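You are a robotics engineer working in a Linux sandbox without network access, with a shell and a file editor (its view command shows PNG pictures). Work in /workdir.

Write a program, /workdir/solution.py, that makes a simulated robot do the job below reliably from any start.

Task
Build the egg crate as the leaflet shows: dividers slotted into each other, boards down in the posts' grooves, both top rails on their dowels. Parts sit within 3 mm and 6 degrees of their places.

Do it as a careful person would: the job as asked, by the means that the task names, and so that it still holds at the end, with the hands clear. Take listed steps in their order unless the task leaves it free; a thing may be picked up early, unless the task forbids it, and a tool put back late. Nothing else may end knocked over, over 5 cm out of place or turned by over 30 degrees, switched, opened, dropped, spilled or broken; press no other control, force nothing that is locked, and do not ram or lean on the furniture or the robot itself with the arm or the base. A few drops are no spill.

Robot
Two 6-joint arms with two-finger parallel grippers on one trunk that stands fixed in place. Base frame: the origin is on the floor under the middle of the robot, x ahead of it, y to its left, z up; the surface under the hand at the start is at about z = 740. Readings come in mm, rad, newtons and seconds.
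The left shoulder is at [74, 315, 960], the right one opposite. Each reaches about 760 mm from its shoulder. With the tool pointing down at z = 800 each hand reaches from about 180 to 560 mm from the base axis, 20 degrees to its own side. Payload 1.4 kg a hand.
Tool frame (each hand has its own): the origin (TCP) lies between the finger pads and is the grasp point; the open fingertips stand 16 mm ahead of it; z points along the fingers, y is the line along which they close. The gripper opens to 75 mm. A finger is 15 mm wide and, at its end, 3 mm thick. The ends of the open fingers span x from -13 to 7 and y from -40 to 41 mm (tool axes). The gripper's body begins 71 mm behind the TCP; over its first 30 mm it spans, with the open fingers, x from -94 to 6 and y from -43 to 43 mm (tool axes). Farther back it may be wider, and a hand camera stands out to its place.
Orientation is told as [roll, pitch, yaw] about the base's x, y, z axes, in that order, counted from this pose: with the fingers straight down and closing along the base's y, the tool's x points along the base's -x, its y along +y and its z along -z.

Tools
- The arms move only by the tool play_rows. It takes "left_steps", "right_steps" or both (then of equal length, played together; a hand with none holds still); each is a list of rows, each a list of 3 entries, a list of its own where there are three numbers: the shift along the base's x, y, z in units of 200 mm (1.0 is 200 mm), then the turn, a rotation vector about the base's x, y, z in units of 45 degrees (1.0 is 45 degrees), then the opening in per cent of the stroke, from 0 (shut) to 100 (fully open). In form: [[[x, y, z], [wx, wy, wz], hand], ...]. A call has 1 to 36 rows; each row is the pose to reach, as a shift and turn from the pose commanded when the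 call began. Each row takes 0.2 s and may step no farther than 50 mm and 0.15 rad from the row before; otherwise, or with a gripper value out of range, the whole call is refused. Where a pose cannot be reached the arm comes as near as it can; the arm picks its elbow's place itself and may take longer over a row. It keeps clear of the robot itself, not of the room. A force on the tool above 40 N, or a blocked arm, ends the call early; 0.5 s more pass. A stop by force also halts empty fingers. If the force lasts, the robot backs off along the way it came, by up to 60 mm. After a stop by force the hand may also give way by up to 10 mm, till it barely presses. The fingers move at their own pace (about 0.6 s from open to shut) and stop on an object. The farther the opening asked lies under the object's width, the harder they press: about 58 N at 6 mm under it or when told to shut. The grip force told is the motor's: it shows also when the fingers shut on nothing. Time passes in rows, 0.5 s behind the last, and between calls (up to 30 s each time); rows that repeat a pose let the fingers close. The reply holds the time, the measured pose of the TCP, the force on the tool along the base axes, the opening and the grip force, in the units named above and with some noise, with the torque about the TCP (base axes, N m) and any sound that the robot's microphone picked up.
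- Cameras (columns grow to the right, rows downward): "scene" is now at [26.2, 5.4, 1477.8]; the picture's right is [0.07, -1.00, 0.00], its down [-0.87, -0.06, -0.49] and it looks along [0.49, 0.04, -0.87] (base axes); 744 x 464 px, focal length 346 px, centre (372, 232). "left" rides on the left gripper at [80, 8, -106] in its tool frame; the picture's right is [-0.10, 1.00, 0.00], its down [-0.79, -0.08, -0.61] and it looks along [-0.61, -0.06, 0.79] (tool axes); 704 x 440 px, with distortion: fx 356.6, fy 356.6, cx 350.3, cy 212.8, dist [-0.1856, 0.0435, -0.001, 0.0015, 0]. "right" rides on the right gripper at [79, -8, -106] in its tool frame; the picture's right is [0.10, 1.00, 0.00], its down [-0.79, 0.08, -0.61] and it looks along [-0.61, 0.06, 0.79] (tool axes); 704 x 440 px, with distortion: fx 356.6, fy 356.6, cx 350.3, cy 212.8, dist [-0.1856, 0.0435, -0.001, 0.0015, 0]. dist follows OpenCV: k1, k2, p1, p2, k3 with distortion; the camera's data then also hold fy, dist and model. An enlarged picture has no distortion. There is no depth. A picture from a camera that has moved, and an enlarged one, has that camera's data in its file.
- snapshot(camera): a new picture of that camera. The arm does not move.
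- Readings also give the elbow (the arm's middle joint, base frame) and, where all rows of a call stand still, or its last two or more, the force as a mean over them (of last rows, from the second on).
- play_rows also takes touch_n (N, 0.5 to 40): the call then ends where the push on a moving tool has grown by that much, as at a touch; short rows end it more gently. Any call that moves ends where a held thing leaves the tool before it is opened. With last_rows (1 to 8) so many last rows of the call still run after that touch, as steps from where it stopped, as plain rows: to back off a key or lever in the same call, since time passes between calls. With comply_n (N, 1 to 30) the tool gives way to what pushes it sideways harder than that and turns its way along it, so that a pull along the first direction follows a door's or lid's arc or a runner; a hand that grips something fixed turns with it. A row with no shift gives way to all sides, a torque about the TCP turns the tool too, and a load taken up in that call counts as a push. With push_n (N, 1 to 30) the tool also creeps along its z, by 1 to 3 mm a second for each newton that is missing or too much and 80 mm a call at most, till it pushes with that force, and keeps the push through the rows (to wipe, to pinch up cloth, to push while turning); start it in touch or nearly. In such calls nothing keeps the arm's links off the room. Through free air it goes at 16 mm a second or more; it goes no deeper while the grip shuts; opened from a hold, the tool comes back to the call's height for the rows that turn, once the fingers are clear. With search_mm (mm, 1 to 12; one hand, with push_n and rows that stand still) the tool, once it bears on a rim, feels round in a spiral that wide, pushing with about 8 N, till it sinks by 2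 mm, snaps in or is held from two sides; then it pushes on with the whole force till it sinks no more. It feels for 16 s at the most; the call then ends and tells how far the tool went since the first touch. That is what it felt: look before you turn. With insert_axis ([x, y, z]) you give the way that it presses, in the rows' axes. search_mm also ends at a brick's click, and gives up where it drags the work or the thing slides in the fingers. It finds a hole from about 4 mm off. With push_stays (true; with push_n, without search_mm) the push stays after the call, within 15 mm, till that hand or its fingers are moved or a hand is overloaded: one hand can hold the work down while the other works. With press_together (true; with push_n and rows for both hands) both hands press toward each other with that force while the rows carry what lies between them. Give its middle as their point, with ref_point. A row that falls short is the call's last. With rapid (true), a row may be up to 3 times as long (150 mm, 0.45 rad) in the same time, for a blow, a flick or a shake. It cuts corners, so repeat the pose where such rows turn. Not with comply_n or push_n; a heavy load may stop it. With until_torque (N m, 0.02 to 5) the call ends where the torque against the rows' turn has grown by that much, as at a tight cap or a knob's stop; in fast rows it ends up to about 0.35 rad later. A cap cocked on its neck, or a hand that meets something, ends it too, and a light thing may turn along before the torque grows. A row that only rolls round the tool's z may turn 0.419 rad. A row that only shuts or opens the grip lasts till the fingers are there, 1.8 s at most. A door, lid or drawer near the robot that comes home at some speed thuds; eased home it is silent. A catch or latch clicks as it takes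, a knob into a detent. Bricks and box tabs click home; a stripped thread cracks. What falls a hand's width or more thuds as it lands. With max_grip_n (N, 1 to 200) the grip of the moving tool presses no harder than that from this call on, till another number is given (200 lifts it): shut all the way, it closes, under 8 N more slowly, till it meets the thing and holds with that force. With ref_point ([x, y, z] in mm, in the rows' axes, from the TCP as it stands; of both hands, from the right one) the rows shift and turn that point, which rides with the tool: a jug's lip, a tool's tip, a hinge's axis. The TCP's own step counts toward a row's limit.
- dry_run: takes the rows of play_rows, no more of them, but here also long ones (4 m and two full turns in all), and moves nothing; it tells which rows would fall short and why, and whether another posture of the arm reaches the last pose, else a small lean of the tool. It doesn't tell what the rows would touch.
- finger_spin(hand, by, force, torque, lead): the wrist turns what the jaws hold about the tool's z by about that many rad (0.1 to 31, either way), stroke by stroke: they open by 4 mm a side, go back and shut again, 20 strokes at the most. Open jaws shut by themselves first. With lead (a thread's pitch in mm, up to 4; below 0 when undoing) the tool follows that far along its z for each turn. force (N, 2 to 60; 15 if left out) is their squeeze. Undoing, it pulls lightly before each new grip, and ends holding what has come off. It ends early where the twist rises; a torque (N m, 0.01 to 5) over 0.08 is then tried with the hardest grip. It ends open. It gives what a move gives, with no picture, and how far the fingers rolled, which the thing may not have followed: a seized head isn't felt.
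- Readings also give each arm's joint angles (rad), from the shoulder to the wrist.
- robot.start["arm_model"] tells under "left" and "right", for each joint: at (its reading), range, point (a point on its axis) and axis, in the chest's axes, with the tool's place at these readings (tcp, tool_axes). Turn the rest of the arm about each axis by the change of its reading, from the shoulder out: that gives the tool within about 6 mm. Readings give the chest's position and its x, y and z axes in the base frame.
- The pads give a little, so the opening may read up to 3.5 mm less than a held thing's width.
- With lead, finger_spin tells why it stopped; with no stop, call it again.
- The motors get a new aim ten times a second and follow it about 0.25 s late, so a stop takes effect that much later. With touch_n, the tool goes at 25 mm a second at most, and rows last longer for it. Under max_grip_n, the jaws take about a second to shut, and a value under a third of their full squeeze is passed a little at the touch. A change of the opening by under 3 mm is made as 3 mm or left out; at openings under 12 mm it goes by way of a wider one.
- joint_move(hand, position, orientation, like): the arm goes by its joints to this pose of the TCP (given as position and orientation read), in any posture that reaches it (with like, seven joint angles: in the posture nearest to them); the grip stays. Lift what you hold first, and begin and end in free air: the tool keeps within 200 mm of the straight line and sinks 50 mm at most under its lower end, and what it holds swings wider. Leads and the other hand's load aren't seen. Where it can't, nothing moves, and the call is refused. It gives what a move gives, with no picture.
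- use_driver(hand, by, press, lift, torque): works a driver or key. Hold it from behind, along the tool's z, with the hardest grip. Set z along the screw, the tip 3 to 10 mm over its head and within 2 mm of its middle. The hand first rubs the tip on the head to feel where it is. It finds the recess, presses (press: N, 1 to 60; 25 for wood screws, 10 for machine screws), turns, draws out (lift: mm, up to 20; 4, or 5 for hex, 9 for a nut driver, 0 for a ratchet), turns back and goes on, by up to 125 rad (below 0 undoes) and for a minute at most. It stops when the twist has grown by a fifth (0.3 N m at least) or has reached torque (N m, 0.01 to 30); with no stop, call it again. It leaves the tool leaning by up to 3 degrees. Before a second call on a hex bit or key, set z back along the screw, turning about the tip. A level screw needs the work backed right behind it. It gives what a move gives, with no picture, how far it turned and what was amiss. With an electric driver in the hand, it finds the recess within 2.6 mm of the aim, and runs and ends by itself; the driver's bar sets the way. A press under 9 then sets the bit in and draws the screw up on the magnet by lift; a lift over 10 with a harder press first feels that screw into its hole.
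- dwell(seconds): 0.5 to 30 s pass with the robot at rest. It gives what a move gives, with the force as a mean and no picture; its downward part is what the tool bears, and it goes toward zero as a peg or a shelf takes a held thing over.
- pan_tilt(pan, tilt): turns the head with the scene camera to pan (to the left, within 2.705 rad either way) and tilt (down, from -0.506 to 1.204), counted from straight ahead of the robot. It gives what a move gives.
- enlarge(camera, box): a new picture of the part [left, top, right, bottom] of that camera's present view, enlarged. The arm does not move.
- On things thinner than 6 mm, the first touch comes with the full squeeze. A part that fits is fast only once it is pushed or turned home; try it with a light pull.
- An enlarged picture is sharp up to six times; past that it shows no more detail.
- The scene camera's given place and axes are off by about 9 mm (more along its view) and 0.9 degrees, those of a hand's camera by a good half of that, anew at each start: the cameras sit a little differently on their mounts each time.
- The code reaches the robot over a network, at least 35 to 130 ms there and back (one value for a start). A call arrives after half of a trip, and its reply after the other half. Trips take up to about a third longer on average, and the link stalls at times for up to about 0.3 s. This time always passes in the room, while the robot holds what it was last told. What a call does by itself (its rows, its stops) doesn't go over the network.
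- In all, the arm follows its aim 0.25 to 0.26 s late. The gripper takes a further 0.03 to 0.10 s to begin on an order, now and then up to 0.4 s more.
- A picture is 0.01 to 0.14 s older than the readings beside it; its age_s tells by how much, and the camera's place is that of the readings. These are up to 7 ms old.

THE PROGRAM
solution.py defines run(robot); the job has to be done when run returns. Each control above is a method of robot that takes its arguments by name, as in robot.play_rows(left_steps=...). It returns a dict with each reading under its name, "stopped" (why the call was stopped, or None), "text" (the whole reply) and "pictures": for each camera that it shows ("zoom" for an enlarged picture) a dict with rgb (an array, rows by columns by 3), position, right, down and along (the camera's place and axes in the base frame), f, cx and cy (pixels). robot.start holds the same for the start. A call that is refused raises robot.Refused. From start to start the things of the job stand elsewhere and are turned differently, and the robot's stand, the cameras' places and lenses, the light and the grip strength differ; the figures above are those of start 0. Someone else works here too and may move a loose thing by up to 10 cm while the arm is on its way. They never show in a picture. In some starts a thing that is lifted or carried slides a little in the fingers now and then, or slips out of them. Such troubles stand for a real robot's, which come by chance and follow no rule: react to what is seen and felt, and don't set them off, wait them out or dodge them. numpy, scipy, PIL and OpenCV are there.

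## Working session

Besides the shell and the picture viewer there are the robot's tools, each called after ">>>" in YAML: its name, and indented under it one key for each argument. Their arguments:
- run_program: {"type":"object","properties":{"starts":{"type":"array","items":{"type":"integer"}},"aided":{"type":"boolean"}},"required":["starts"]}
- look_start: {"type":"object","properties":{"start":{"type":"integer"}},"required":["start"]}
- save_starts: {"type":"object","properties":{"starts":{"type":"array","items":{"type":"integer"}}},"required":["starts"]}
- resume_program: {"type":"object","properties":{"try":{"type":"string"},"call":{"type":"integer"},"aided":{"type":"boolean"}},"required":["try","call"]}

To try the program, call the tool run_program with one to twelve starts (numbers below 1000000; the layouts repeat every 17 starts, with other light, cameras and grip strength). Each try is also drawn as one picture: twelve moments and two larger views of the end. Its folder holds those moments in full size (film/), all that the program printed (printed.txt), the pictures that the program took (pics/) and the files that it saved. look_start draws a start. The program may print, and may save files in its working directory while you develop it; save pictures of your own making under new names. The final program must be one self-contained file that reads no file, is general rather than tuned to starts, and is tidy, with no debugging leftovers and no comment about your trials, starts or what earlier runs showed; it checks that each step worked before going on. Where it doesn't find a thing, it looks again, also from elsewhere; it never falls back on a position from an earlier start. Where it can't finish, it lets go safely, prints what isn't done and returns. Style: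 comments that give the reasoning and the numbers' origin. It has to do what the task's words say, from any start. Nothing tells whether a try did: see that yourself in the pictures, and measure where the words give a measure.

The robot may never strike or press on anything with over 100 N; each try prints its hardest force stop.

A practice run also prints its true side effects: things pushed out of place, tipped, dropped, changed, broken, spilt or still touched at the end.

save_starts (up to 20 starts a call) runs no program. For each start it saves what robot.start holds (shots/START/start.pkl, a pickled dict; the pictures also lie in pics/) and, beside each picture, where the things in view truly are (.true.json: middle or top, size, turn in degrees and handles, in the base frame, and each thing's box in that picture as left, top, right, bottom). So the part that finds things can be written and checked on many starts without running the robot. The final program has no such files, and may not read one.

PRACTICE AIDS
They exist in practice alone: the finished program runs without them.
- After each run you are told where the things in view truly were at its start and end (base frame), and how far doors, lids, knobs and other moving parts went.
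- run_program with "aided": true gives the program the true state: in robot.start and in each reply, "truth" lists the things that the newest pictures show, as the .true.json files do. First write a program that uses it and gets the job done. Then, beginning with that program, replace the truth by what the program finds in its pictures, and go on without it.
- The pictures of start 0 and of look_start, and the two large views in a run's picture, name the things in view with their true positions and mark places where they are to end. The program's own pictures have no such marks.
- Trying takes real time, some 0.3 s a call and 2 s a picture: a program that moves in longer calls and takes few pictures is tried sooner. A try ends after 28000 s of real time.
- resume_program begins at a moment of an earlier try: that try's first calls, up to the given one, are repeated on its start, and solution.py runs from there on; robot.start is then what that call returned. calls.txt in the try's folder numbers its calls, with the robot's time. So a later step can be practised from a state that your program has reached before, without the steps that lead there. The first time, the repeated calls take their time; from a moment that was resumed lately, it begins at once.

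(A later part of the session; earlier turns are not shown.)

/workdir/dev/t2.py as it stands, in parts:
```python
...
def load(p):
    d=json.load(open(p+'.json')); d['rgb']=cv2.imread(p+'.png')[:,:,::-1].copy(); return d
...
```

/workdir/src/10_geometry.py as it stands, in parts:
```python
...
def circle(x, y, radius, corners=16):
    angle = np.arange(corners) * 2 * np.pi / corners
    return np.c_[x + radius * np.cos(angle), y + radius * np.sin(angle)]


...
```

>>> run_program:
  starts: [3,4,5]

```text
start 3: the program ran to its end; ended at 157 s after 116 calls; force stops 0; side effects: none; picture: runs/013_start3/film.png
truly, at the start (base frame, mm): egg crate floor middle [529.0, 49.0, 754.0], turned -85.0 degrees; corner post middle [620.0, 319.0, 790.0], turned -169.0 degrees; corner post middle [632.0, 262.0, 790.0], turned 101.0 degrees; long divider middle [352.0, 315.0, 773.0], turned -67.0 degrees; long side board middle [422.0, 344.0, 782.0], turned -67.0 degrees; end board middle [544.0, -258.0, 782.0], turned -72.0 degrees; top rail middle [303.0, -23.0, 747.0], turned 79.0 degrees; long divider middle [387.0, 329.0, 773.0], turned -67.0 degrees; long side board middle [457.0, 359.0, 782.0], turned -67.0 degrees; end board middle [580.0, -247.0, 782.0], turned -72.0 degrees; top rail middle [329.0, -240.0, 747.0], turned -89.0 degrees; cross divider middle [435.0, -293.0, 773.0], turned -72.0 degrees; cross divider middle [471.0, -281.0, 773.0], turned -72.0 degrees; cross divider middle [507.0, -270.0, 773.0], turned -72.0 degrees; short slotted stand middle [405.0, 337.0, 751.0], turned -67.0 degrees; long slotted stand middle [507.0, -270.0, 751.0], turned -72.0 degrees
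truly, at the end (base frame, mm): egg crate floor middle [529.0, 49.0, 754.0], turned -85.0 degrees; corner post middle [597.0, 432.0, 790.0], turned -169.0 degrees; corner post middle [609.0, 376.0, 790.0], turned 101.0 degrees; corner post middle [620.0, 319.0, 790.0], turned -169.0 degrees; corner post middle [632.0, 262.0, 790.0], turned 101.0 degrees; long divider middle [352.0, 315.0, 773.0], turned -67.0 degrees; long side board middle [422.0, 344.0, 782.0], turned -67.0 degrees; end board middle [544.0, -258.0, 782.0], turned -72.0 degrees; top rail middle [303.0, -23.0, 747.0], turned 79.0 degrees; long divider middle [387.0, 329.0, 773.0], turned -67.0 degrees; long side board middle [457.0, 359.0, 782.0], turned -67.0 degrees; end board middle [580.0, -247.0, 782.0], turned -72.0 degrees; top rail middle [329.0, -240.0, 747.0], turned -89.0 degrees; cross divider middle [435.0, -293.0, 773.0], turned -72.0 degrees; cross divider middle [471.0, -281.0, 773.0], turned -72.0 degrees; cross divider middle [507.0, -270.0, 773.0], turned -72.0 degrees

start 4: the program ran to its end; ended at 162 s after 116 calls; force stops 0; side effects: none; picture: runs/013_start4/film.png
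truly, at the start (base frame, mm): egg crate floor middle [451.0, -65.0, 754.0], turned 9.0 degrees; corner post middle [530.0, 286.0, 790.0], turned -150.0 degrees; corner post middle [559.0, 236.0, 790.0], turned 120.0 degrees; corner post middle [588.0, 185.0, 790.0], turned -150.0 degrees; corner post middle [617.0, 135.0, 790.0], turned 120.0 degrees; long divider middle [295.0, 298.0, 773.0], turned -87.0 degrees; long side board middle [371.0, 301.0, 782.0], turned -87.0 degrees; end board middle [498.0, -374.0, 782.0], turned -115.0 degrees; top rail middle [231.0, -287.0, 747.0], turned -102.0 degrees; long divider middle [333.0, 300.0, 773.0], turned -87.0 degrees; long side board middle [409.0, 303.0, 782.0], turned -87.0 degrees; end board middle [533.0, -390.0, 782.0], turned -115.0 degrees; top rail middle [307.0, -321.0, 747.0], turned -94.0 degrees; cross divider middle [395.0, -327.0, 773.0], turned -115.0 degrees; cross divider middle [429.0, -343.0, 773.0], turned -115.0 degrees; cross divider middle [464.0, -358.0, 773.0], turned -115.0 degrees
truly, at the end (base frame, mm): egg crate floor middle [451.0, -65.0, 754.0], turned 9.0 degrees; corner post middle [530.0, 286.0, 790.0], turned -150.0 degrees; corner post middle [559.0, 236.0, 790.0], turned 120.0 degrees; corner post middle [588.0, 185.0, 790.0], turned -150.0 degrees; corner post middle [617.0, 135.0, 790.0], turned 120.0 degrees; long divider middle [295.0, 298.0, 773.0], turned -87.0 degrees; long side board middle [371.0, 301.0, 782.0], turned -87.0 degrees; end board middle [498.0, -374.0, 782.0], turned -115.0 degrees; top rail middle [231.0, -287.0, 747.0], turned -102.0 degrees; long divider middle [333.0, 300.0, 773.0], turned -87.0 degrees; long side board middle [409.0, 303.0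, 782.0], turned -87.0 degrees; end board middle [533.0, -390.0, 782.0], turned -115.0 degrees; top rail middle [307.0, -321.0, 747.0], turned -94.0 degrees; cross divider middle [395.0, -327.0, 773.0], turned -115.0 degrees; cross divider middle [429.0, -343.0, 773.0], turned -115.0 degrees; cross divider middle [464.0, -358.0, 773.0], turned -115.0 degrees

start 5: the program ran to its end; ended at 158 s after 116 calls; force stops 0; side effects: none; picture: runs/013_start5/film.png
truly, at the start (base frame, mm): egg crate floor middle [555.0, 32.0, 754.0], turned 174.0 degrees; corner post middle [619.0, 408.0, 790.0], turned 149.0 degrees; corner post middle [589.0, 358.0, 790.0], turned 59.0 degrees; corner post middle [560.0, 308.0, 790.0], turned 149.0 degrees; corner post middle [530.0, 258.0, 790.0], turned 59.0 degrees; long divider middle [335.0, 344.0, 773.0], turned -99.0 degrees; long side board middle [410.0, 332.0, 782.0], turned -99.0 degrees; end board middle [545.0, -238.0, 782.0], turned -83.0 degrees; top rail middle [332.0, 22.0, 747.0], turned -58.0 degrees; long divider middle [373.0, 338.0, 773.0], turned -99.0 degrees; long side board middle [448.0, 326.0, 782.0], turned -99.0 degrees; end board middle [583.0, -233.0, 782.0], turned -83.0 degrees; top rail middle [312.0, -299.0, 747.0], turned 130.0 degrees; cross divider middle [432.0, -252.0, 773.0], turned -83.0 degrees; cross divider middle [470.0, -247.0, 773.0], turned -83.0 degrees; cross divider middle [507.0, -243.0, 773.0], turned -83.0 degrees
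truly, at the end (base frame, mm): egg crate floor middle [555.0, 32.0, 754.0], turned 174.0 degrees; corner post middle [619.0, 408.0, 790.0], turned 149.0 degrees; corner post middle [589.0, 358.0, 790.0], turned 59.0 degrees; corner post middle [560.0, 308.0, 790.0], turned 149.0 degrees; corner post middle [530.0, 258.0, 790.0], turned 59.0 degrees; long divider middle [335.0, 344.0, 773.0], turned -99.0 degrees; long side board middle [410.0, 332.0, 782.0], turned -99.0 degrees; end board middle [545.0, -238.0, 782.0], turned -83.0 degrees; top rail middle [332.0, 22.0, 747.0], turned -58.0 degrees; long divider middle [373.0, 338.0, 773.0], turned -99.0 degrees; long side board middle [448.0, 326.0, 782.0], turned -99.0 degrees; end board middle [583.0, -233.0, 782.0], turned -83.0 degrees; top rail middle [312.0, -299.0, 747.0], turned 130.0 degrees; cross divider middle [432.0, -252.0, 773.0], turned -83.0 degrees; cross divider middle [470.0, -247.0, 773.0], turned -83.0 degrees; cross divider middle [507.0, -243.0, 773.0], turned -83.0 degrees
```

```bash
cd /workdir; cat > dev/t7.py <<'E'
import pickle,glob,numpy as np,cv2
np.set_printoptions(precision=3,suppress=True,linewidth=170)
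W,H=250,300
im=np.full((H*2,W*6,3),255,np.uint8)
col=[(255,0,0),(0,160,0),(0,0,255)]; S={}
for si,f in enumerate(sorted(glob.glob('runs/013_start*/log.pkl'))):
    log=pickle.load(open(f,'rb'))
    for i,(tag,h,t,q0,Q,q1,r) in enumerate(log):
        a=np.degrees(Q[0]-q0); d=np.degrees(q1-q0); S.setdefault(tag,[]).append(d)
        if tag[0]!='p': continue
        row=int(tag=='p5')
        for j in range(6):
            cv2.circle(im,(int(j*W+W/2+a[j]*40),int(row*H+H/2-d[j]*80)),2,col[si],-1 if h=='left' else 1)
for k,v in S.items(): print(k,np.mean(v,0),np.std(v,0))
for r in range(2):
    for j in range(6):
        cv2.rectangle(im,(j*W,r*H),(j*W+W,r*H+H),(0,0,0),1); cv2.line(im,(j*W,r*H+H//2),(j*W+W,r*H+H//2),(200,200,200),1)
        for k in range(-3,4): cv2.line(im,(j*W+W//2+40*k,r*H+H//2-4),(j*W+W//2+40*k,r*H+H//2+4),(0,0,0),1)
        for k in (-1,-.5,.5,1): cv2.line(im,(j*W+W//2-4,int(r*H+H//2+80*k)),(j*W+W//2+4,int(r*H+H//2+80*k)),(0,0,0),1)
cv2.imwrite('dev/a.png',im)
E
python3 dev/t7.py
```

```text
c [-0.028 -0.016 -0.055 -0.509 -0.067 -0.374] [0.08  0.049 0.092 0.629 0.133 0.533]
hold [-0.002 -0.001 -0.    -0.001 -0.    -0.   ] [0.009 0.014 0.019 0.02  0.003 0.007]
tiny [-0.003 -0.002  0.003 -0.002 -0.001  0.002] [0.037 0.015 0.022 0.016 0.012 0.034]
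j2 [ 0.002  0.115 -0.003  0.002  0.001  0.001] [0.053 0.383 0.084 0.077 0.042 0.049]
j4 [-0.001  0.003 -0.001  0.012 -0.001 -0.001] [0.065 0.06  0.084 0.603 0.061 0.044]
j1 [-0.002  0.002 -0.005  0.002 -0.     0.003] [0.038 0.02  0.029 0.027 0.015 0.054]
p2 [ 0.002  0.004  0.011 -0.009  0.001  0.007] [0.407 0.517 0.752 0.516 0.739 0.583]
p5 [ 0.004 -0.001 -0.004  0.011  0.006 -0.012] [0.254 0.274 0.495 0.474 0.425 0.352]
```

View /workdir/dev/a.png

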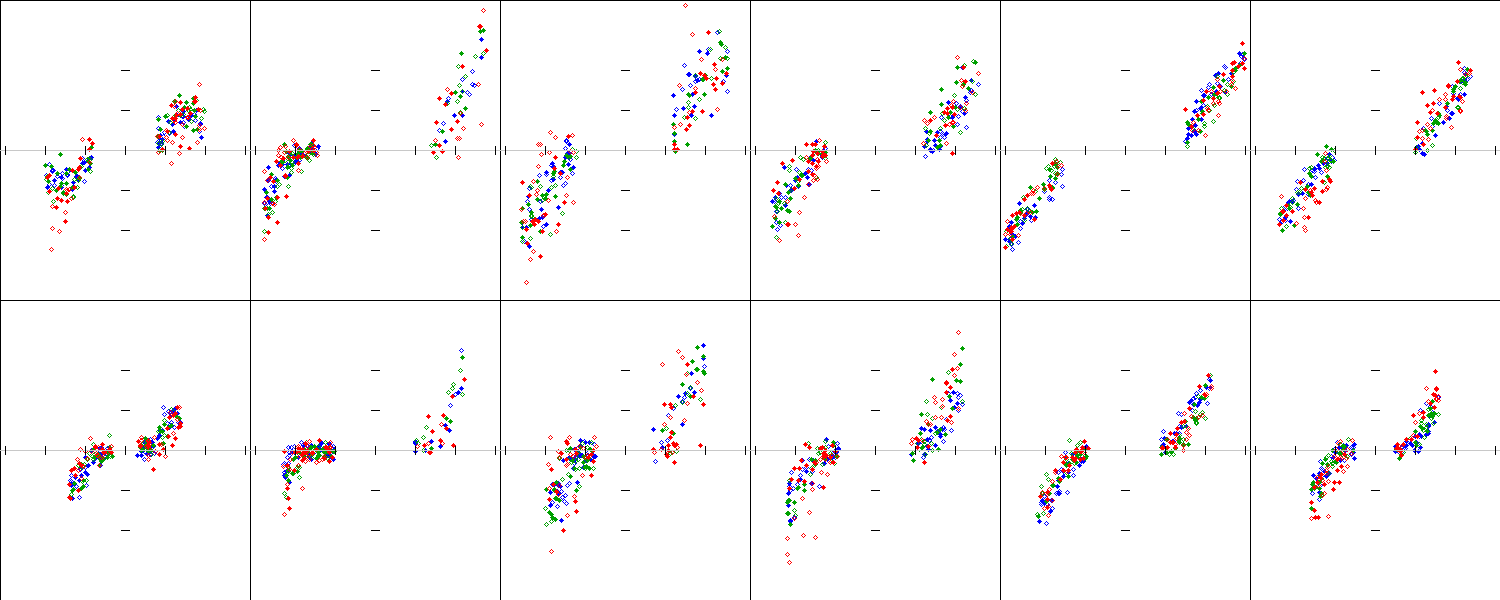

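```bash
cd /workdir && ls -la . src dev && cat src/10_geometry.py
```

```text
.:
total 40
drwxr-xr-x  8 agent agent 4096 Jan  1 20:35 .
drwxr-xr-x 22 root  root  4096 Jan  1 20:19 ..
drwxr-xr-x  2 agent agent 4096 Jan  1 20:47 dev
drwxr-xr-x  2 agent agent 4096 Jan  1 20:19 pics
drwxr-xr-x 18 agent agent 4096 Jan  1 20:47 runs
drwxr-xr-x 19 agent agent 4096 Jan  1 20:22 shots
-rw-r--r--  1 agent agent 3462 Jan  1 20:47 solution.py
drwxr-xr-x  2 agent agent 4096 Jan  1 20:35 src
drwxr-xr-x  3 agent agent 4096 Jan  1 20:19 start0

dev:
total 48684
drwxr-xr-x 2 agent agent     4096 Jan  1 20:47 .
drwxr-xr-x 8 agent agent     4096 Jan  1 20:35 ..
-rw-r--r-- 1 agent agent    49593 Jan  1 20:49 a.png
-rw-r--r-- 1 agent agent  1923856 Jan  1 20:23 b.png
-rw-r--r-- 1 agent agent     1619 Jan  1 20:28 e1.py
-rw-r--r-- 1 agent agent     1560 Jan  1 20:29 e2.py
-rw-r--r-- 1 agent agent     1510 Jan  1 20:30 e3.py
-rw-r--r-- 1 agent agent     1475 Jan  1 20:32 e4.py
-rw-r--r-- 1 agent agent     2057 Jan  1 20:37 e5.py
-rw-r--r-- 1 agent agent     1661 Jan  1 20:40 e6.py
-rw-r--r-- 1 agent agent     1554 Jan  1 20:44 e7.py
-rw-r--r-- 1 agent agent     1793 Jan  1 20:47 e8.py
-rw-r--r-- 1 agent agent    48189 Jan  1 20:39 fit4.pkl
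-rw-r--r-- 1 agent agent 40183548 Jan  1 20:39 groups.pkl
-rw-r--r-- 1 agent agent     1669 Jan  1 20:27 kin0.py
-rw-r--r-- 1 agent agent   146783 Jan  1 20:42 kin_data.pkl
-rw-r--r-- 1 agent agent  2710737 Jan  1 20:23 m0.png
-rw-r--r-- 1 agent agent  2575872 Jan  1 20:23 m1.png
-rw-r--r-- 1 agent agent  2111635 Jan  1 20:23 m2.png
-rw-r--r-- 1 agent agent      478 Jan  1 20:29 mont.py
-rw-r--r-- 1 agent agent      882 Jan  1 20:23 montage.py
-rw-r--r-- 1 agent agent     3696 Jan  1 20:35 shapes0.py
-rw-r--r-- 1 agent agent      402 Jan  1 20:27 t1.py
-rw-r--r-- 1 agent agent     1454 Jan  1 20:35 t2.py
-rw-r--r-- 1 agent agent     2157 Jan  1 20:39 t3.py
-rw-r--r-- 1 agent agent     3125 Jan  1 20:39 t4.py
-rw-r--r-- 1 agent agent     1012 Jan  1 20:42 t5.py
-rw-r--r-- 1 agent agent     1728 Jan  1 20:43 t6.py
-rw-r--r-- 1 agent agent     1089 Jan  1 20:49 t7.py
-rw-r--r-- 1 agent agent      920 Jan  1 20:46 t8.py

src:
total 32
drwxr-xr-x 2 agent agent  4096 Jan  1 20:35 .
drwxr-xr-x 8 agent agent  4096 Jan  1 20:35 ..
-rw-r--r-- 1 agent agent  4851 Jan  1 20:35 10_geometry.py
-rw-r--r-- 1 agent agent 13919 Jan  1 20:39 30_vision.py
import cv2
import numpy as np
from scipy.spatial import cKDTree
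from scipy.spatial.transform import Rotation

# ----------------------------------------------------------------------------
# Poses: 4 x 4 matrices, millimetres and radians
# ----------------------------------------------------------------------------
DEG = np.pi / 180
EX, EY, EZ = np.eye(3)


def unit(v):
    v = np.asarray(v, float)
    return v / np.maximum(np.linalg.norm(v, axis=-1, keepdims=True), 1e-12)


def rot(vector):
    return cv2.Rodrigues(np.asarray(vector, float))[0]


def rotvec(R):
    return Rotation.from_matrix(R).as_rotvec()


def pose(p=(0, 0, 0), R=None):
    T = np.eye(4)
    T[:3, 3] = p
    if R is not None:
        T[:3, :3] = R
    return T


def flat(x, y, z, yaw=0.0):
    return pose((x, y, z), rot((0, 0, yaw)))


def yaw_of(T):
    return np.arctan2(T[1, 0], T[0, 0])


def wrap(angle, period=2 * np.pi):
    return (angle + period / 2) % period - period / 2


def inv(T):
    return pose(-T[:3, :3].T @ T[:3, 3], T[:3, :3].T)


def apply(T, points):
    return np.asarray(points, float) @ T[:3, :3].T + T[:3, 3]


def shifted(T, by):
    return pose(T[:3, 3] + by, T[:3, :3])


def nudge(T, twist):
    """T moved by (shift, turn), both in its own axes."""
    return T @ pose(twist[:3], rot(twist[3:]))


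def twist_between(A, B):
    """The nudge that takes A to B."""
    D = inv(A) @ B
    return np.r_[D[:3, 3], rotvec(D[:3, :3])]


def blend(A, B, share):
    return nudge(A, share * twist_between(A, B))


def spread(shift, turn_deg):
    """Standard deviations of a pose: mm along and degrees about its three axes."""
    return np.r_[np.ones(3) * shift, np.ones(3) * np.asarray(turn_deg) * DEG]


# ----------------------------------------------------------------------------
# Shapes: edges for the cameras, boxes for hiding and for collisions
# ----------------------------------------------------------------------------
class Shape:
    """Each edge is (start, end, normal of one face, normal of the other, round)."""

    def __init__(self):
        self.edges, self.boxes = [], np.zeros((0, 2, 3))
        self._samples = None

    def solid(self, lo, hi):
        self.boxes = np.concatenate([self.boxes, [[np.minimum(lo, hi), np.maximum(lo, hi)]]])
        return self

    def prism(self, outline, axis, lo, hi, hole=False, smooth=False, rims=(0, 1), sides=True):
        """An outline (in the two other axes, in their order) drawn out along an axis."""
        pts = np.insert(np.asarray(outline, float), axis, 0, axis=1)
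        up, nxt = np.eye(3)[axis], np.roll(pts, -1, axis=0)
        sense = np.sign(np.cross(pts, nxt).sum(0) @ up) * (-1 if hole else 1)
        normals = unit(np.cross(nxt - pts, up)) * sense
        for a, b, n, before in zip(pts, nxt, normals, np.roll(normals, 1, axis=0)):
            for end in rims:
                lift = up * (lo, hi)[end]
                self.edges.append((a + lift, b + lift, n, up * (2 * end - 1), False))
            if sides:
                self.edges.append((a + up * lo, a + up * hi, n, before, smooth))
        return self

    def block(self, lo, hi, **options):
        outline = [(lo[0], lo[1]), (hi[0], lo[1]), (hi[0], hi[1]), (lo[0], hi[1])]
        return self.prism(outline, 2, lo[2], hi[2], **options).solid(lo, hi)

    @property
    def samples(self):
        """Points about 1.5 mm apart: place, direction, two normals, round, rank on the edge."""
        if self._samples is None:
            rows = []
            for a, b, n1, n2, smooth in self.edges:
                length = np.linalg.norm(b - a)
                count = max(1, int(length / 1.5))
                for i in range(count):
                    place = a + (b - a) * (i + 0.5) / count
                    rows.append(np.r_[place, (b - a) / length, n1, n2, smooth, i - count // 2])
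            self._samples = np.array(rows).reshape(-1, 14)
        return self._samples


def circle(x, y, radius, corners=16):
    angle = np.arange(corners) * 2 * np.pi / corners
    return np.c_[x + radius * np.cos(angle), y + radius * np.sin(angle)]


def square(x, y, half):
    return np.array([(-1, -1), (1, -1), (1, 1), (-1, 1)]) * half + (x, y)


class Frame:
    """A pose, in the room or on a parent frame, and the shape that rides on it."""

    def __init__(self, local, shape=None, parent=None, name=""):
        self.local, self.shape, self.parent, self.name = local, shape, parent, name

    @property
    def world(self):
        return self.local if self.parent is None else self.parent.world @ self.local

    def rides_on(self, other):
        return self is other or (self.parent is not None and self.parent.rides_on(other))

    def attach(self, parent):
        world = self.world
        self.parent = parent
        self.local = world if parent is None else inv(parent.world) @ world
```

```bash
cd /workdir && cat src/30_vision.py && cat dev/shapes0.py && cat dev/kin0.py
```

```text
# ----------------------------------------------------------------------------
# Vision: the edges of the known shapes are fitted to the edges in the pictures
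# ----------------------------------------------------------------------------
def given_pose(picture):
    axes = np.c_[picture["right"], picture["down"], picture["along"]]
    return pose(picture["position"], Rotation.from_matrix(axes).as_matrix())


class View:
    """One picture, with the frame of its camera (x right, y down, z along)."""

    def __init__(self, picture, camera):
        self.camera = camera
        self.rgb = np.asarray(picture["rgb"])
        self.size = np.array(self.rgb.shape[1::-1])
        self.f = np.array([picture["f"], picture.get("fy", picture["f"])], float)
        # The given centre counts from the picture's corner, an index from the first pixel's middle.
        self.centre = np.array([picture["cx"], picture["cy"]], float) - 0.5
        self.dist = np.asarray(picture.get("dist", np.zeros(5)), float)
        # The root evens out the contrast of edges in shade and in full light.
        self.tone = cv2.GaussianBlur(np.sqrt(self.rgb.astype(np.float32) + 8) * 16, (0, 0), 0.7)
        self.blind = None

    def pixels(self, local):
        """Pixels of points in the camera's axes."""
        x, y = np.moveaxis(local[..., :2] / np.maximum(local[..., 2:], 1.0), -1, 0)
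        if self.dist.any():
            k1, k2, p1, p2, k3 = self.dist
            r2 = x * x + y * y
            gain = 1 + r2 * (k1 + r2 * (k2 + r2 * k3))
            gain = np.where(r2 < 3, gain, 1.0)  # the lens formula only holds inside the picture
            x, y = (x * gain + 2 * p1 * x * y + p2 * (r2 + 2 * x * x),
                    y * gain + p1 * (r2 + 2 * y * y) + 2 * p2 * x * y)
        return np.stack([x, y], -1) * self.f + self.centre

    def project(self, points):
        return self.pixels(apply(inv(self.camera.world), points))

    def rays(self, pixels):
        """Directions, in the camera's axes, of pixels."""
        K = np.array([[self.f[0], 0, self.centre[0]], [0, self.f[1], self.centre[1]], [0, 0, 1]])
        xy = cv2.undistortPointsIter(np.asarray(pixels, float).reshape(-1, 1, 2), K, self.dist, None, None,
                                     (cv2.TERM_CRITERIA_COUNT, 30, 0))[:, 0]
        return np.c_[xy, np.ones(len(xy))]

    def on_level(self, pixels, z):
        """Where the rays of pixels meet the level z."""
        T = self.camera.world
        rays = self.rays(pixels) @ T[:3, :3].T
        return T[:3, 3] + rays * ((z - T[2, 3]) / rays[:, 2:])

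    def inside(self, uv, margin=4):
        ok = ((uv > margin) & (uv < self.size - 1 - margin)).all(-1)
        if self.blind is not None:
            u, v = np.moveaxis(np.clip(uv.round(), 0, self.size - 1).astype(int), -1, 0)
            ok &= self.blind[v, u] == 0
        return ok

    def read(self, image, uv):
        """The image at pixels of any array shape, interpolated."""
        points = uv.reshape(-1, 2).astype(np.float32)
        padded = np.resize(points, (len(points) // 1024 + 1, 1024, 2))  # remap takes 32767 a side at most
        out = cv2.remap(image, padded, None, cv2.INTER_LINEAR, borderMode=cv2.BORDER_REPLICATE)
        return out.reshape(-1, *image.shape[2:])[:len(points)].reshape(*uv.shape[:-1], *image.shape[2:])


def hidden(eye, points, bodies, inset=0.25):
    """Which points lie behind a box of a body. The inset keeps a box from hiding its own edges."""
    out = np.zeros(len(points), bool)
    for body in bodies:
        back = inv(body.world)
        start = apply(back, eye).astype(np.float32)
        rays = (apply(back, points) - start).astype(np.float32)
        scale = (1 / np.where(np.abs(rays) < 1e-6, 1e-6, rays)).T
        boxes = body.shape.boxes + np.array([[inset], [-inset]])

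        def crosses(box, columns):
            t = (box - start).astype(np.float32)[:, :, None] * columns
            enter, leave = np.minimum(*t).max(0), np.maximum(*t).min(0)
            return (enter < leave) & (enter < 1) & (leave > 0)

        near = np.flatnonzero(crosses(np.array([boxes[:, 0].min(0), boxes[:, 1].max(0)]), scale) & ~out)
        if len(near):
            for box in boxes:
                out[near] |= crosses(box, scale[:, near])
    return out


class Marks:
    """The points on the bodies' edges that a view should show, about pitch pixels apart."""

    def __init__(self, view, bodies, screens, pitch=6.0):
        self.view, self.bodies = view, bodies
        eye = view.camera.world[:3, 3]
        owner, rows = [], []
        for i, body in enumerate(bodies):
            s = body.shape.samples
            sight = apply(inv(body.world), eye) - s[:, :3]
            span = np.linalg.norm(sight, axis=1)
            faces1, faces2 = ((sight * s[:, k:k + 3]).sum(1) > 0 for k in (6, 9))
            ok = np.where(s[:, 12] > 0, faces1 != faces2, faces1 | faces2)
            across = np.linalg.norm(np.cross(sight, s[:, 3:6]), axis=1) / span
            every = pitch * span / (1.5 * view.f[0] * np.maximum(across, 0.05))
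            ok &= s[:, 13] % 2 ** np.clip(np.log2(every).round(), 0, 6) == 0
            rows.append(s[ok])
            owner.append(np.full(ok.sum(), i))
        rows, self.owner = np.concatenate(rows), np.concatenate(owner)
        self.place, self.along = rows[:, :3], rows[:, 3:6]
        self.update()
        self.keep(view.inside(self.uv) & (self.local[:, 2] > 20))
        self.keep(~hidden(eye, self.points, screens))

    def keep(self, which):
        for name in ("owner", "place", "along", "points", "local", "uv", "normal"):
            setattr(self, name, getattr(self, name)[which])

    def update(self):
        poses = np.array([b.world for b in self.bodies])[self.owner]
        self.points = np.einsum("nij,nj->ni", poses[:, :3, :3], self.place) + poses[:, :3, 3]
        back = inv(self.view.camera.world)
        self.local = apply(back, self.points)
        self.uv = self.view.pixels(self.local)
        ahead = self.local + 0.1 * np.einsum("nij,nj->ni", poses[:, :3, :3], self.along) @ back[:3, :3].T
        self.normal = unit(self.view.pixels(ahead) - self.uv)[:, ::-1] * (1, -1)

    def slopes(self, frame):
        """Pixels across its edge that each mark moves for a nudge of the frame."""
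        sign = np.array([b.rides_on(frame) for b in self.bodies], float)[self.owner]
        sign -= self.view.camera.rides_on(frame)
        if not sign.any():
            return np.zeros((len(sign), 6))
        push = np.stack([((self.view.pixels(self.local + 0.01 * e) - self.uv) * self.normal).sum(1)
                         for e in np.eye(3)], 1) * 100
        to_frame = inv(frame.world) @ self.view.camera.world
        push = push @ to_frame[:3, :3].T * sign[:, None]
        return np.c_[push, np.cross(apply(to_frame, self.local), push)]

    def profiles(self, reach):
        """Edge strength along each mark's normal, at whole pixels from -reach to reach."""
        steps = np.arange(-reach - 1, reach + 2.0)
        tangent = self.normal[:, ::-1] * (1, -1)
        line = self.uv[:, None] + steps[:, None] * self.normal[:, None]
        lines = [self.view.read(self.view.tone, line + k * tangent[:, None]) for k in (-2, 0, 2)]
        colour = sum(lines) / 3
        across = np.linalg.norm(colour[:, 2:] - colour[:, :-2], axis=2) / 2
        along = np.linalg.norm(lines[2] - lines[0], axis=2)[:, 1:-1] / 4
        # An edge that runs another way than the model's is not the one looked for.
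        return np.maximum(across - 1.5 * np.maximum(along - 1, 0), 0) * self.view.inside(line[:, 1:-1], 1)

    def search(self, reach):
        """Finds the edges within reach: their offsets and how sure each is (0 to 1)."""
        strength = self.profiles(reach + 2)
        left, middle, right = strength[:, 1:-3], strength[:, 2:-2], strength[:, 3:-1]
        peak = (middle > left) & (middle >= right) & (middle > FAINT)
        # A sharp step stands out against its flanks, a soft shadow does not.
        crisp = middle - 0.5 * np.minimum(strength[:, :-4], strength[:, 4:])
        # Sharpening draws a faint echo beside each strong edge.
        peak &= middle > 0.25 * cv2.dilate(strength, np.ones((1, 9)))[:, 2:-2]
        self.offsets = np.arange(-reach, reach + 1) + 0.5 * (right - left) / np.maximum(2 * middle - left - right, 1e-6)
        self.sure = peak * np.clip(crisp / CLEAR, 0, 1)
        self.origin, self.searched = self.uv.copy(), self.normal.copy()

    def residuals(self, width):
        """Offset to the likeliest edge of each mark, and its weight."""
        moved = ((self.uv - self.origin) * self.searched).sum(1)
        offsets = self.offsets - moved[:, None]
        weight = self.sure / (1 + (offsets / width) ** 2) ** 2
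        best = weight.argmax(1)[:, None]
        return np.take_along_axis(offsets, best, 1)[:, 0], np.take_along_axis(weight, best, 1)[:, 0]


FAINT, CLEAR = 2.0, 7.0  # edge strengths, tone per pixel: just above the grain, and beyond doubt


def fit(views, bodies, screens, free, widths=(4, 2, 1), priors=None):
    """Nudges the free frames ({frame: standard deviations}) till the bodies' edges lie on the pictures'.

    Returns the marks of each view and the covariance of the free frames."""
    priors = priors or {frame: frame.local for frame in free}
    stiffness = np.diag(np.concatenate([1 / np.maximum(s, 1e-7) ** 2 for s in free.values()]))
    for width in widths:
        marks = [Marks(view, bodies, screens) for view in views]
        marks = [m for m in marks if len(m.uv)]
        for m in marks:
            m.search(int(3 * width + 1))
        for _ in range(4):
            H = stiffness.copy()
            b = stiffness @ np.concatenate([twist_between(f.local, priors[f]) for f in free])
            for m in marks:
                offset, weight = m.residuals(width)
                # Neighbouring marks err alike, so each counts as good to a whole width only.
                J = np.hstack([m.slopes(f) for f in free]) * np.sqrt(weight)[:, None] / width
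                H += J.T @ J
                b += J.T @ (offset * np.sqrt(weight) / width)
            for frame, step in zip(free, np.linalg.solve(H, b).reshape(-1, 6)):
                frame.local = nudge(frame.local, step)
            for m in marks:
                m.update()
    return marks, np.linalg.inv(H)


def support(marks, body=None):
    """How many marks (of one body) there are, and the share of them that lies on an edge."""
    hits = [np.zeros(0)]
    for m in marks:
        mine = np.array([body is None or b is body for b in m.bodies])[m.owner]
        hits.append((m.residuals(1.0)[1] > 0.15)[mine])
    hits = np.concatenate(hits)
    return len(hits), hits.mean() if len(hits) else 0.0


def edge_distances(view):
    """For each of 8 directions, the distance of every pixel to an edge that runs that way."""
    if not hasattr(view, "distances"):
        gx, gy = (cv2.Sobel(view.tone, cv2.CV_32F, *order) / 8 for order in ((1, 0), (0, 1)))
        xx, yy, xy = (gx * gx).sum(2), (gy * gy).sum(2), (gx * gy).sum(2)
        angle = 0.5 * np.arctan2(2 * xy, xx - yy)
        strength = np.sqrt(xx + yy) * 10
        dx, dy = ((strength * f(angle)).astype(np.int16) for f in (np.cos, np.sin))
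        edges = cv2.Canny(dx, dy, 7 * CLEAR, 12 * CLEAR, L2gradient=True) > 0
        if view.blind is not None:
            edges &= view.blind == 0
        view.distances = np.stack([
            cv2.distanceTransform((~(edges & (np.abs(wrap(angle - k * np.pi / 8, np.pi)) < 0.3))).astype(np.uint8),
                                  cv2.DIST_L2, 3) for k in range(8)])
    return view.distances


def hunt(views, bodies, screens, frame, covariance, rng, tries=1500):
    """Moves a frame that may be many pixels off to where most of its edges meet the pictures' edges.

    Draws poses from the covariance, then ever closer round the best ones."""
    sets = []
    for view in views:
        m = Marks(view, bodies, screens, pitch=10)
        moves = np.array([b.rides_on(frame) for b in bodies], int)[m.owner] - view.camera.rides_on(frame)
        m.keep(moves != 0)
        m.keep(rng.permutation(len(m.uv))[:300])
        if len(m.uv):
            way = np.round(np.arctan2(m.normal[:, 1], m.normal[:, 0]) * 8 / np.pi).astype(int) % 8
            sets.append((view, apply(inv(frame.world), m.points), way, inv(view.camera.world) @ frame.world))
    if not sets:
        return
    root = np.linalg.cholesky(covariance + 1e-12 * np.eye(6))

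    def shown(view, points, to_camera, draws):
        twists = draws @ root.T
        R, t = Rotation.from_rotvec(twists[:, 3:]).as_matrix(), twists[:, None, :3]
        moved = (points - t) @ R if view.camera.rides_on(frame) else points @ R.transpose(0, 2, 1) + t
        return view.pixels(apply(to_camera, moved).astype(np.float32))

    # How many pixels one standard deviation makes sets the first blur.
    probe = np.r_[np.zeros((1, 6)), np.eye(6)]
    sway = max(np.sqrt(((uv[1:] - uv[0]) ** 2).sum((0, 2)).mean())
               for uv in (shown(v, p, T, probe) for v, p, _, T in sets))
    draws = rng.normal(size=(tries, 6)) * 1.2
    step = 0.35
    for _ in range(5):
        blur, score = max(1.5, 0.45 * step * sway), 0
        for view, points, way, to_camera in sets:
            uv = shown(view, points, to_camera, draws)
            u, v = np.moveaxis(np.clip(uv.round(), 0, view.size - 1).astype(int), -1, 0)
            near = 1 / (1 + (edge_distances(view)[way, v, u] / blur) ** 2)
            score = score + np.where(view.inside(uv, 0), near, 0.25).sum(1)
        score = score / sum(len(s[1]) for s in sets) - 0.004 * (draws ** 2).sum(1)
        best = draws[np.argsort(-score)[:max(4, int(step * 90))]]
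        draws = np.r_[best, best[rng.integers(len(best), size=tries // 2)] + step * rng.normal(size=(tries // 2, 6))]
        step *= 0.5
    frame.local = nudge(frame.local, root @ best[0])


D=dict(fl=125,fw=99,ft=18,px=105,py=79,sock=7.5,cx=82,cl=11,cy=25,gap=2.5,cw=6.5,ch=10,cc=1.5,
 slot=2.5,sx=50,sy=25,sd=25,sc=2.,sch=3.,ph=70,ten=15,tw=7,gr=3.5,gd=6,dr=5,dh=12,dc=1.5,hr=5.6,gc=1.5,gch=4,
 bl=107,bw=25,bh=17,pp=58,rl=55,rw=78,rb=45,rg=2.5,rt=7,rh=22,rl2=55,rw2=97,rb2=45,pitch=38,ry=79)
def floor_shape(D):
    s=Shape().block((-D['fl'],-D['fw'],-D['ft']),(D['fl'],D['fw'],0),rims=(1,))
    for a in(-1,1):
        for b in(-1,1):
            s.prism(square(a*D['px'],b*D['py'],D['sock']),2,-15,0,hole=True,rims=(1,),sides=False)
            for c in(-1,1):
                o=np.array([(D['gap'],0),(D['cw'],0),(D['cw'],D['ch']),(D['gap']+D['cc'],D['ch']),(D['gap'],D['ch']-3)])*(c,1)+(b*D['cy'],0)
                s.prism(o,0,a*D['cx']-D['cl'],a*D['cx']+D['cl'])
                s.solid((a*D['cx']-D['cl'],b*D['cy']+c*D['gap'],0),(a*D['cx']+D['cl'],b*D['cy']+c*D['cw'],D['ch']-3))
                s.solid((a*D['cx']-D['cl'],b*D['cy']+c*(D['gap']+D['cc']),0),(a*D['cx']+D['cl'],b*D['cy']+c*D['cw'],D['ch']))
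    return s
def divider_shape(D,half,slots,up):
    o=[(half,0),(-half,0),(-half,50)]
    w,c,ch,d=D['slot'],D['sc'],D['sch'],D['sd']
    for x in slots: o+=[(x-w-c,50),(x-w,50-ch),(x-w,50-d),(x+w,50-d),(x+w,50-ch),(x+w+c,50)]
    o=np.array(o+[(half,50)],float)
    fz=(lambda z:z) if up else (lambda z:50-z)
    o[:,1]=fz(o[:,1])
    s=Shape().prism(o,1,-2,2).solid((-half,-2,fz(0)),(half,2,fz(50-d)))
    e=[-half]+[v for x in slots for v in(x-w,x+w)]+[half]
    for a,b in zip(e[::2],e[1::2]): s.solid((a,-2,fz(0)),(b,2,fz(50)))
    return s
def post_shape(D):
    g,i,H=D['gr'],12-D['gd'],D['ph']
    o=[(-12,-12),(12,-12),(12,-g),(i,-g),(i,g),(12,g),(12,12),(g,12),(g,i),(-g,i),(-g,12),(-12,12)]
    s=Shape().prism(o,2,0,H-D['gch'],rims=(0,))
    g2=g+D['gc']
    o=[(-12,-12),(12,-12),(12,-g2),(i,-g2),(i,g2),(12,g2),(12,12),(g2,12),(g2,i),(-g2,i),(-g2,12),(-12,12)]
    s.prism(o,2,0,H,rims=(1,),sides=False)
    s.solid((-12,-12,0),(i,i,H)).solid((-12,-12,0),(12,-g,H)).solid((-12,-12,0),(-g,12,H)).solid((g,g,0),(12,12,H))
    s.prism(circle(0,0,D['dr'],24),2,H,H+D['dh']-D['dc'],smooth=True,rims=())
    s.prism(circle(0,0,D['dr']-D['dc']),2,H,H+D['dh'],rims=(1,),sides=False)
    r=D['dr']*.8; s.solid((-r,-r,H),(r,r,H+D['dh']-1))
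    return s
def rail_shape(D):
    s=Shape().block((-94,-12,0),(94,12,14))
    for a in(-1,1): s.prism(circle(a*D['ry'],0,D['hr']),2,0,14,hole=True,rims=(1,),sides=False)
    return s
def stand_shape(D,n,l,w,b,th):
    s=Shape().block((-l,-w,0),(l,w,8),rims=(1,))
    for k in range(n):
        y=(k-(n-1)/2)*D['pitch']; g=th[k]/2+D['rg']-2
        s.block((-b,y+g,8),(b,y+g+D['rt'],D['rh']),rims=(1,)); s.block((-b,y-g-D['rt'],8),(b,y-g,D['rh']),rims=(1,))
    return s
def shapes(D):
    return dict(floor=floor_shape(D),long=divider_shape(D,100,[-D['sx'],0,D['sx']],True),cross=divider_shape(D,74,[-D['sy'],D['sy']],False),
      side=Shape().block((-98.5,-3,0),(98.5,3,68)),end=Shape().block((-72.5,-3,0),(72.5,3,68)),post=post_shape(D),rail=rail_shape(D),
      block=Shape().block((-D['bl'],-D['bw'],0),(D['bl'],D['bw'],D['bh']),rims=(1,)),
      lstand=stand_shape(D,4,D['rl'],D['rw'],D['rb'],[4,4,6,6]),rstand=stand_shape(D,5,D['rl2'],D['rw2'],D['rb2'],[4,4,4,6,6]))
def draw(view,marks,scale=1):
    im=cv2.resize(view.rgb[:,:,::-1],None,fx=scale,fy=scale,interpolation=cv2.INTER_LINEAR).copy()
    m=[m for m in marks if m.view is view]
    if m:
        m=m[0]
        w=m.residuals(1.)[1] if hasattr(m,'sure') else np.ones(len(m.uv))
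        for p,ww in zip(m.uv,w):
            cv2.circle(im,tuple((((p+.5)*scale-.5)*8).round().astype(int)),6,(0,255,0) if ww>.15 else (255,0,255),-1,cv2.LINE_AA,3)
    return im
import numpy as np, cv2, pickle, time
from scipy.spatial.transform import Rotation as Rot
R0=np.diag([-1.,1,-1])
def rv(v): return cv2.Rodrigues(np.asarray(v,float))[0]
def logr(R): return Rot.from_matrix(R).as_rotvec()
def T(R=None,p=(0,0,0)):
    M=np.eye(4)
    if R is not None: M[:3,:3]=R
    M[:3,3]=p; return M
def read_pose(r,h): return T(Rot.from_euler('xyz',r[h+'_orientation']).as_matrix()@R0,r[h+'_position'])
J=[0,1,3,4,5,6]
class Kin:
    def __init__(s,start,h):
        m=start['arm_model'][h]
        s.at=np.array(m['at'])[J]; s.rng=np.array(m['range'])[J]
        s.pt=np.array(m['point'])[J]+[0,0,960]; s.ax=np.array(m['axis'])[J]; s.ax/=np.linalg.norm(s.ax,axis=1)[:,None]
        s.M=T(Rot.from_matrix(np.array(m['tool_axes']).T).as_matrix(),np.array(m['tcp'])+[0,0,960])
    def fk(s,q,full=False):
        A=np.eye(4); ax=[];pt=[]
        for i in range(6):
            ax.append(A[:3,:3]@s.ax[i]); pt.append(A[:3,:3]@s.pt[i]+A[:3,3])
            R=rv(s.ax[i]*(q[i]-s.at[i])); A=A@T(R,s.pt[i]-R@s.pt[i])
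        A=A@s.M
        return (A,np.array(ax),np.array(pt)) if full else A
    def ik(s,G,q):
        q=np.array(q,float)
        for _ in range(100):
            A,ax,pt=s.fk(q,True)
            e=np.r_[G[:3,3]-A[:3,3],200*logr(G[:3,:3]@A[:3,:3].T)]
            if np.abs(e).max()<1e-3: break
            Jm=np.vstack([np.cross(ax,A[:3,3]-pt).T,200*ax.T])
            d=np.linalg.solve(Jm.T@Jm+25*np.eye(6),Jm.T@e)
            q=np.clip(q+d*min(1,.3/np.abs(d).max()),s.rng[:,0],s.rng[:,1])
        return q,np.abs(e).max()
def tool(p,yaw=0,tilt=0,roll=0):
    return T(Rot.from_euler('xyz',[roll,-tilt,yaw],degrees=True).as_matrix()@R0,p)
```

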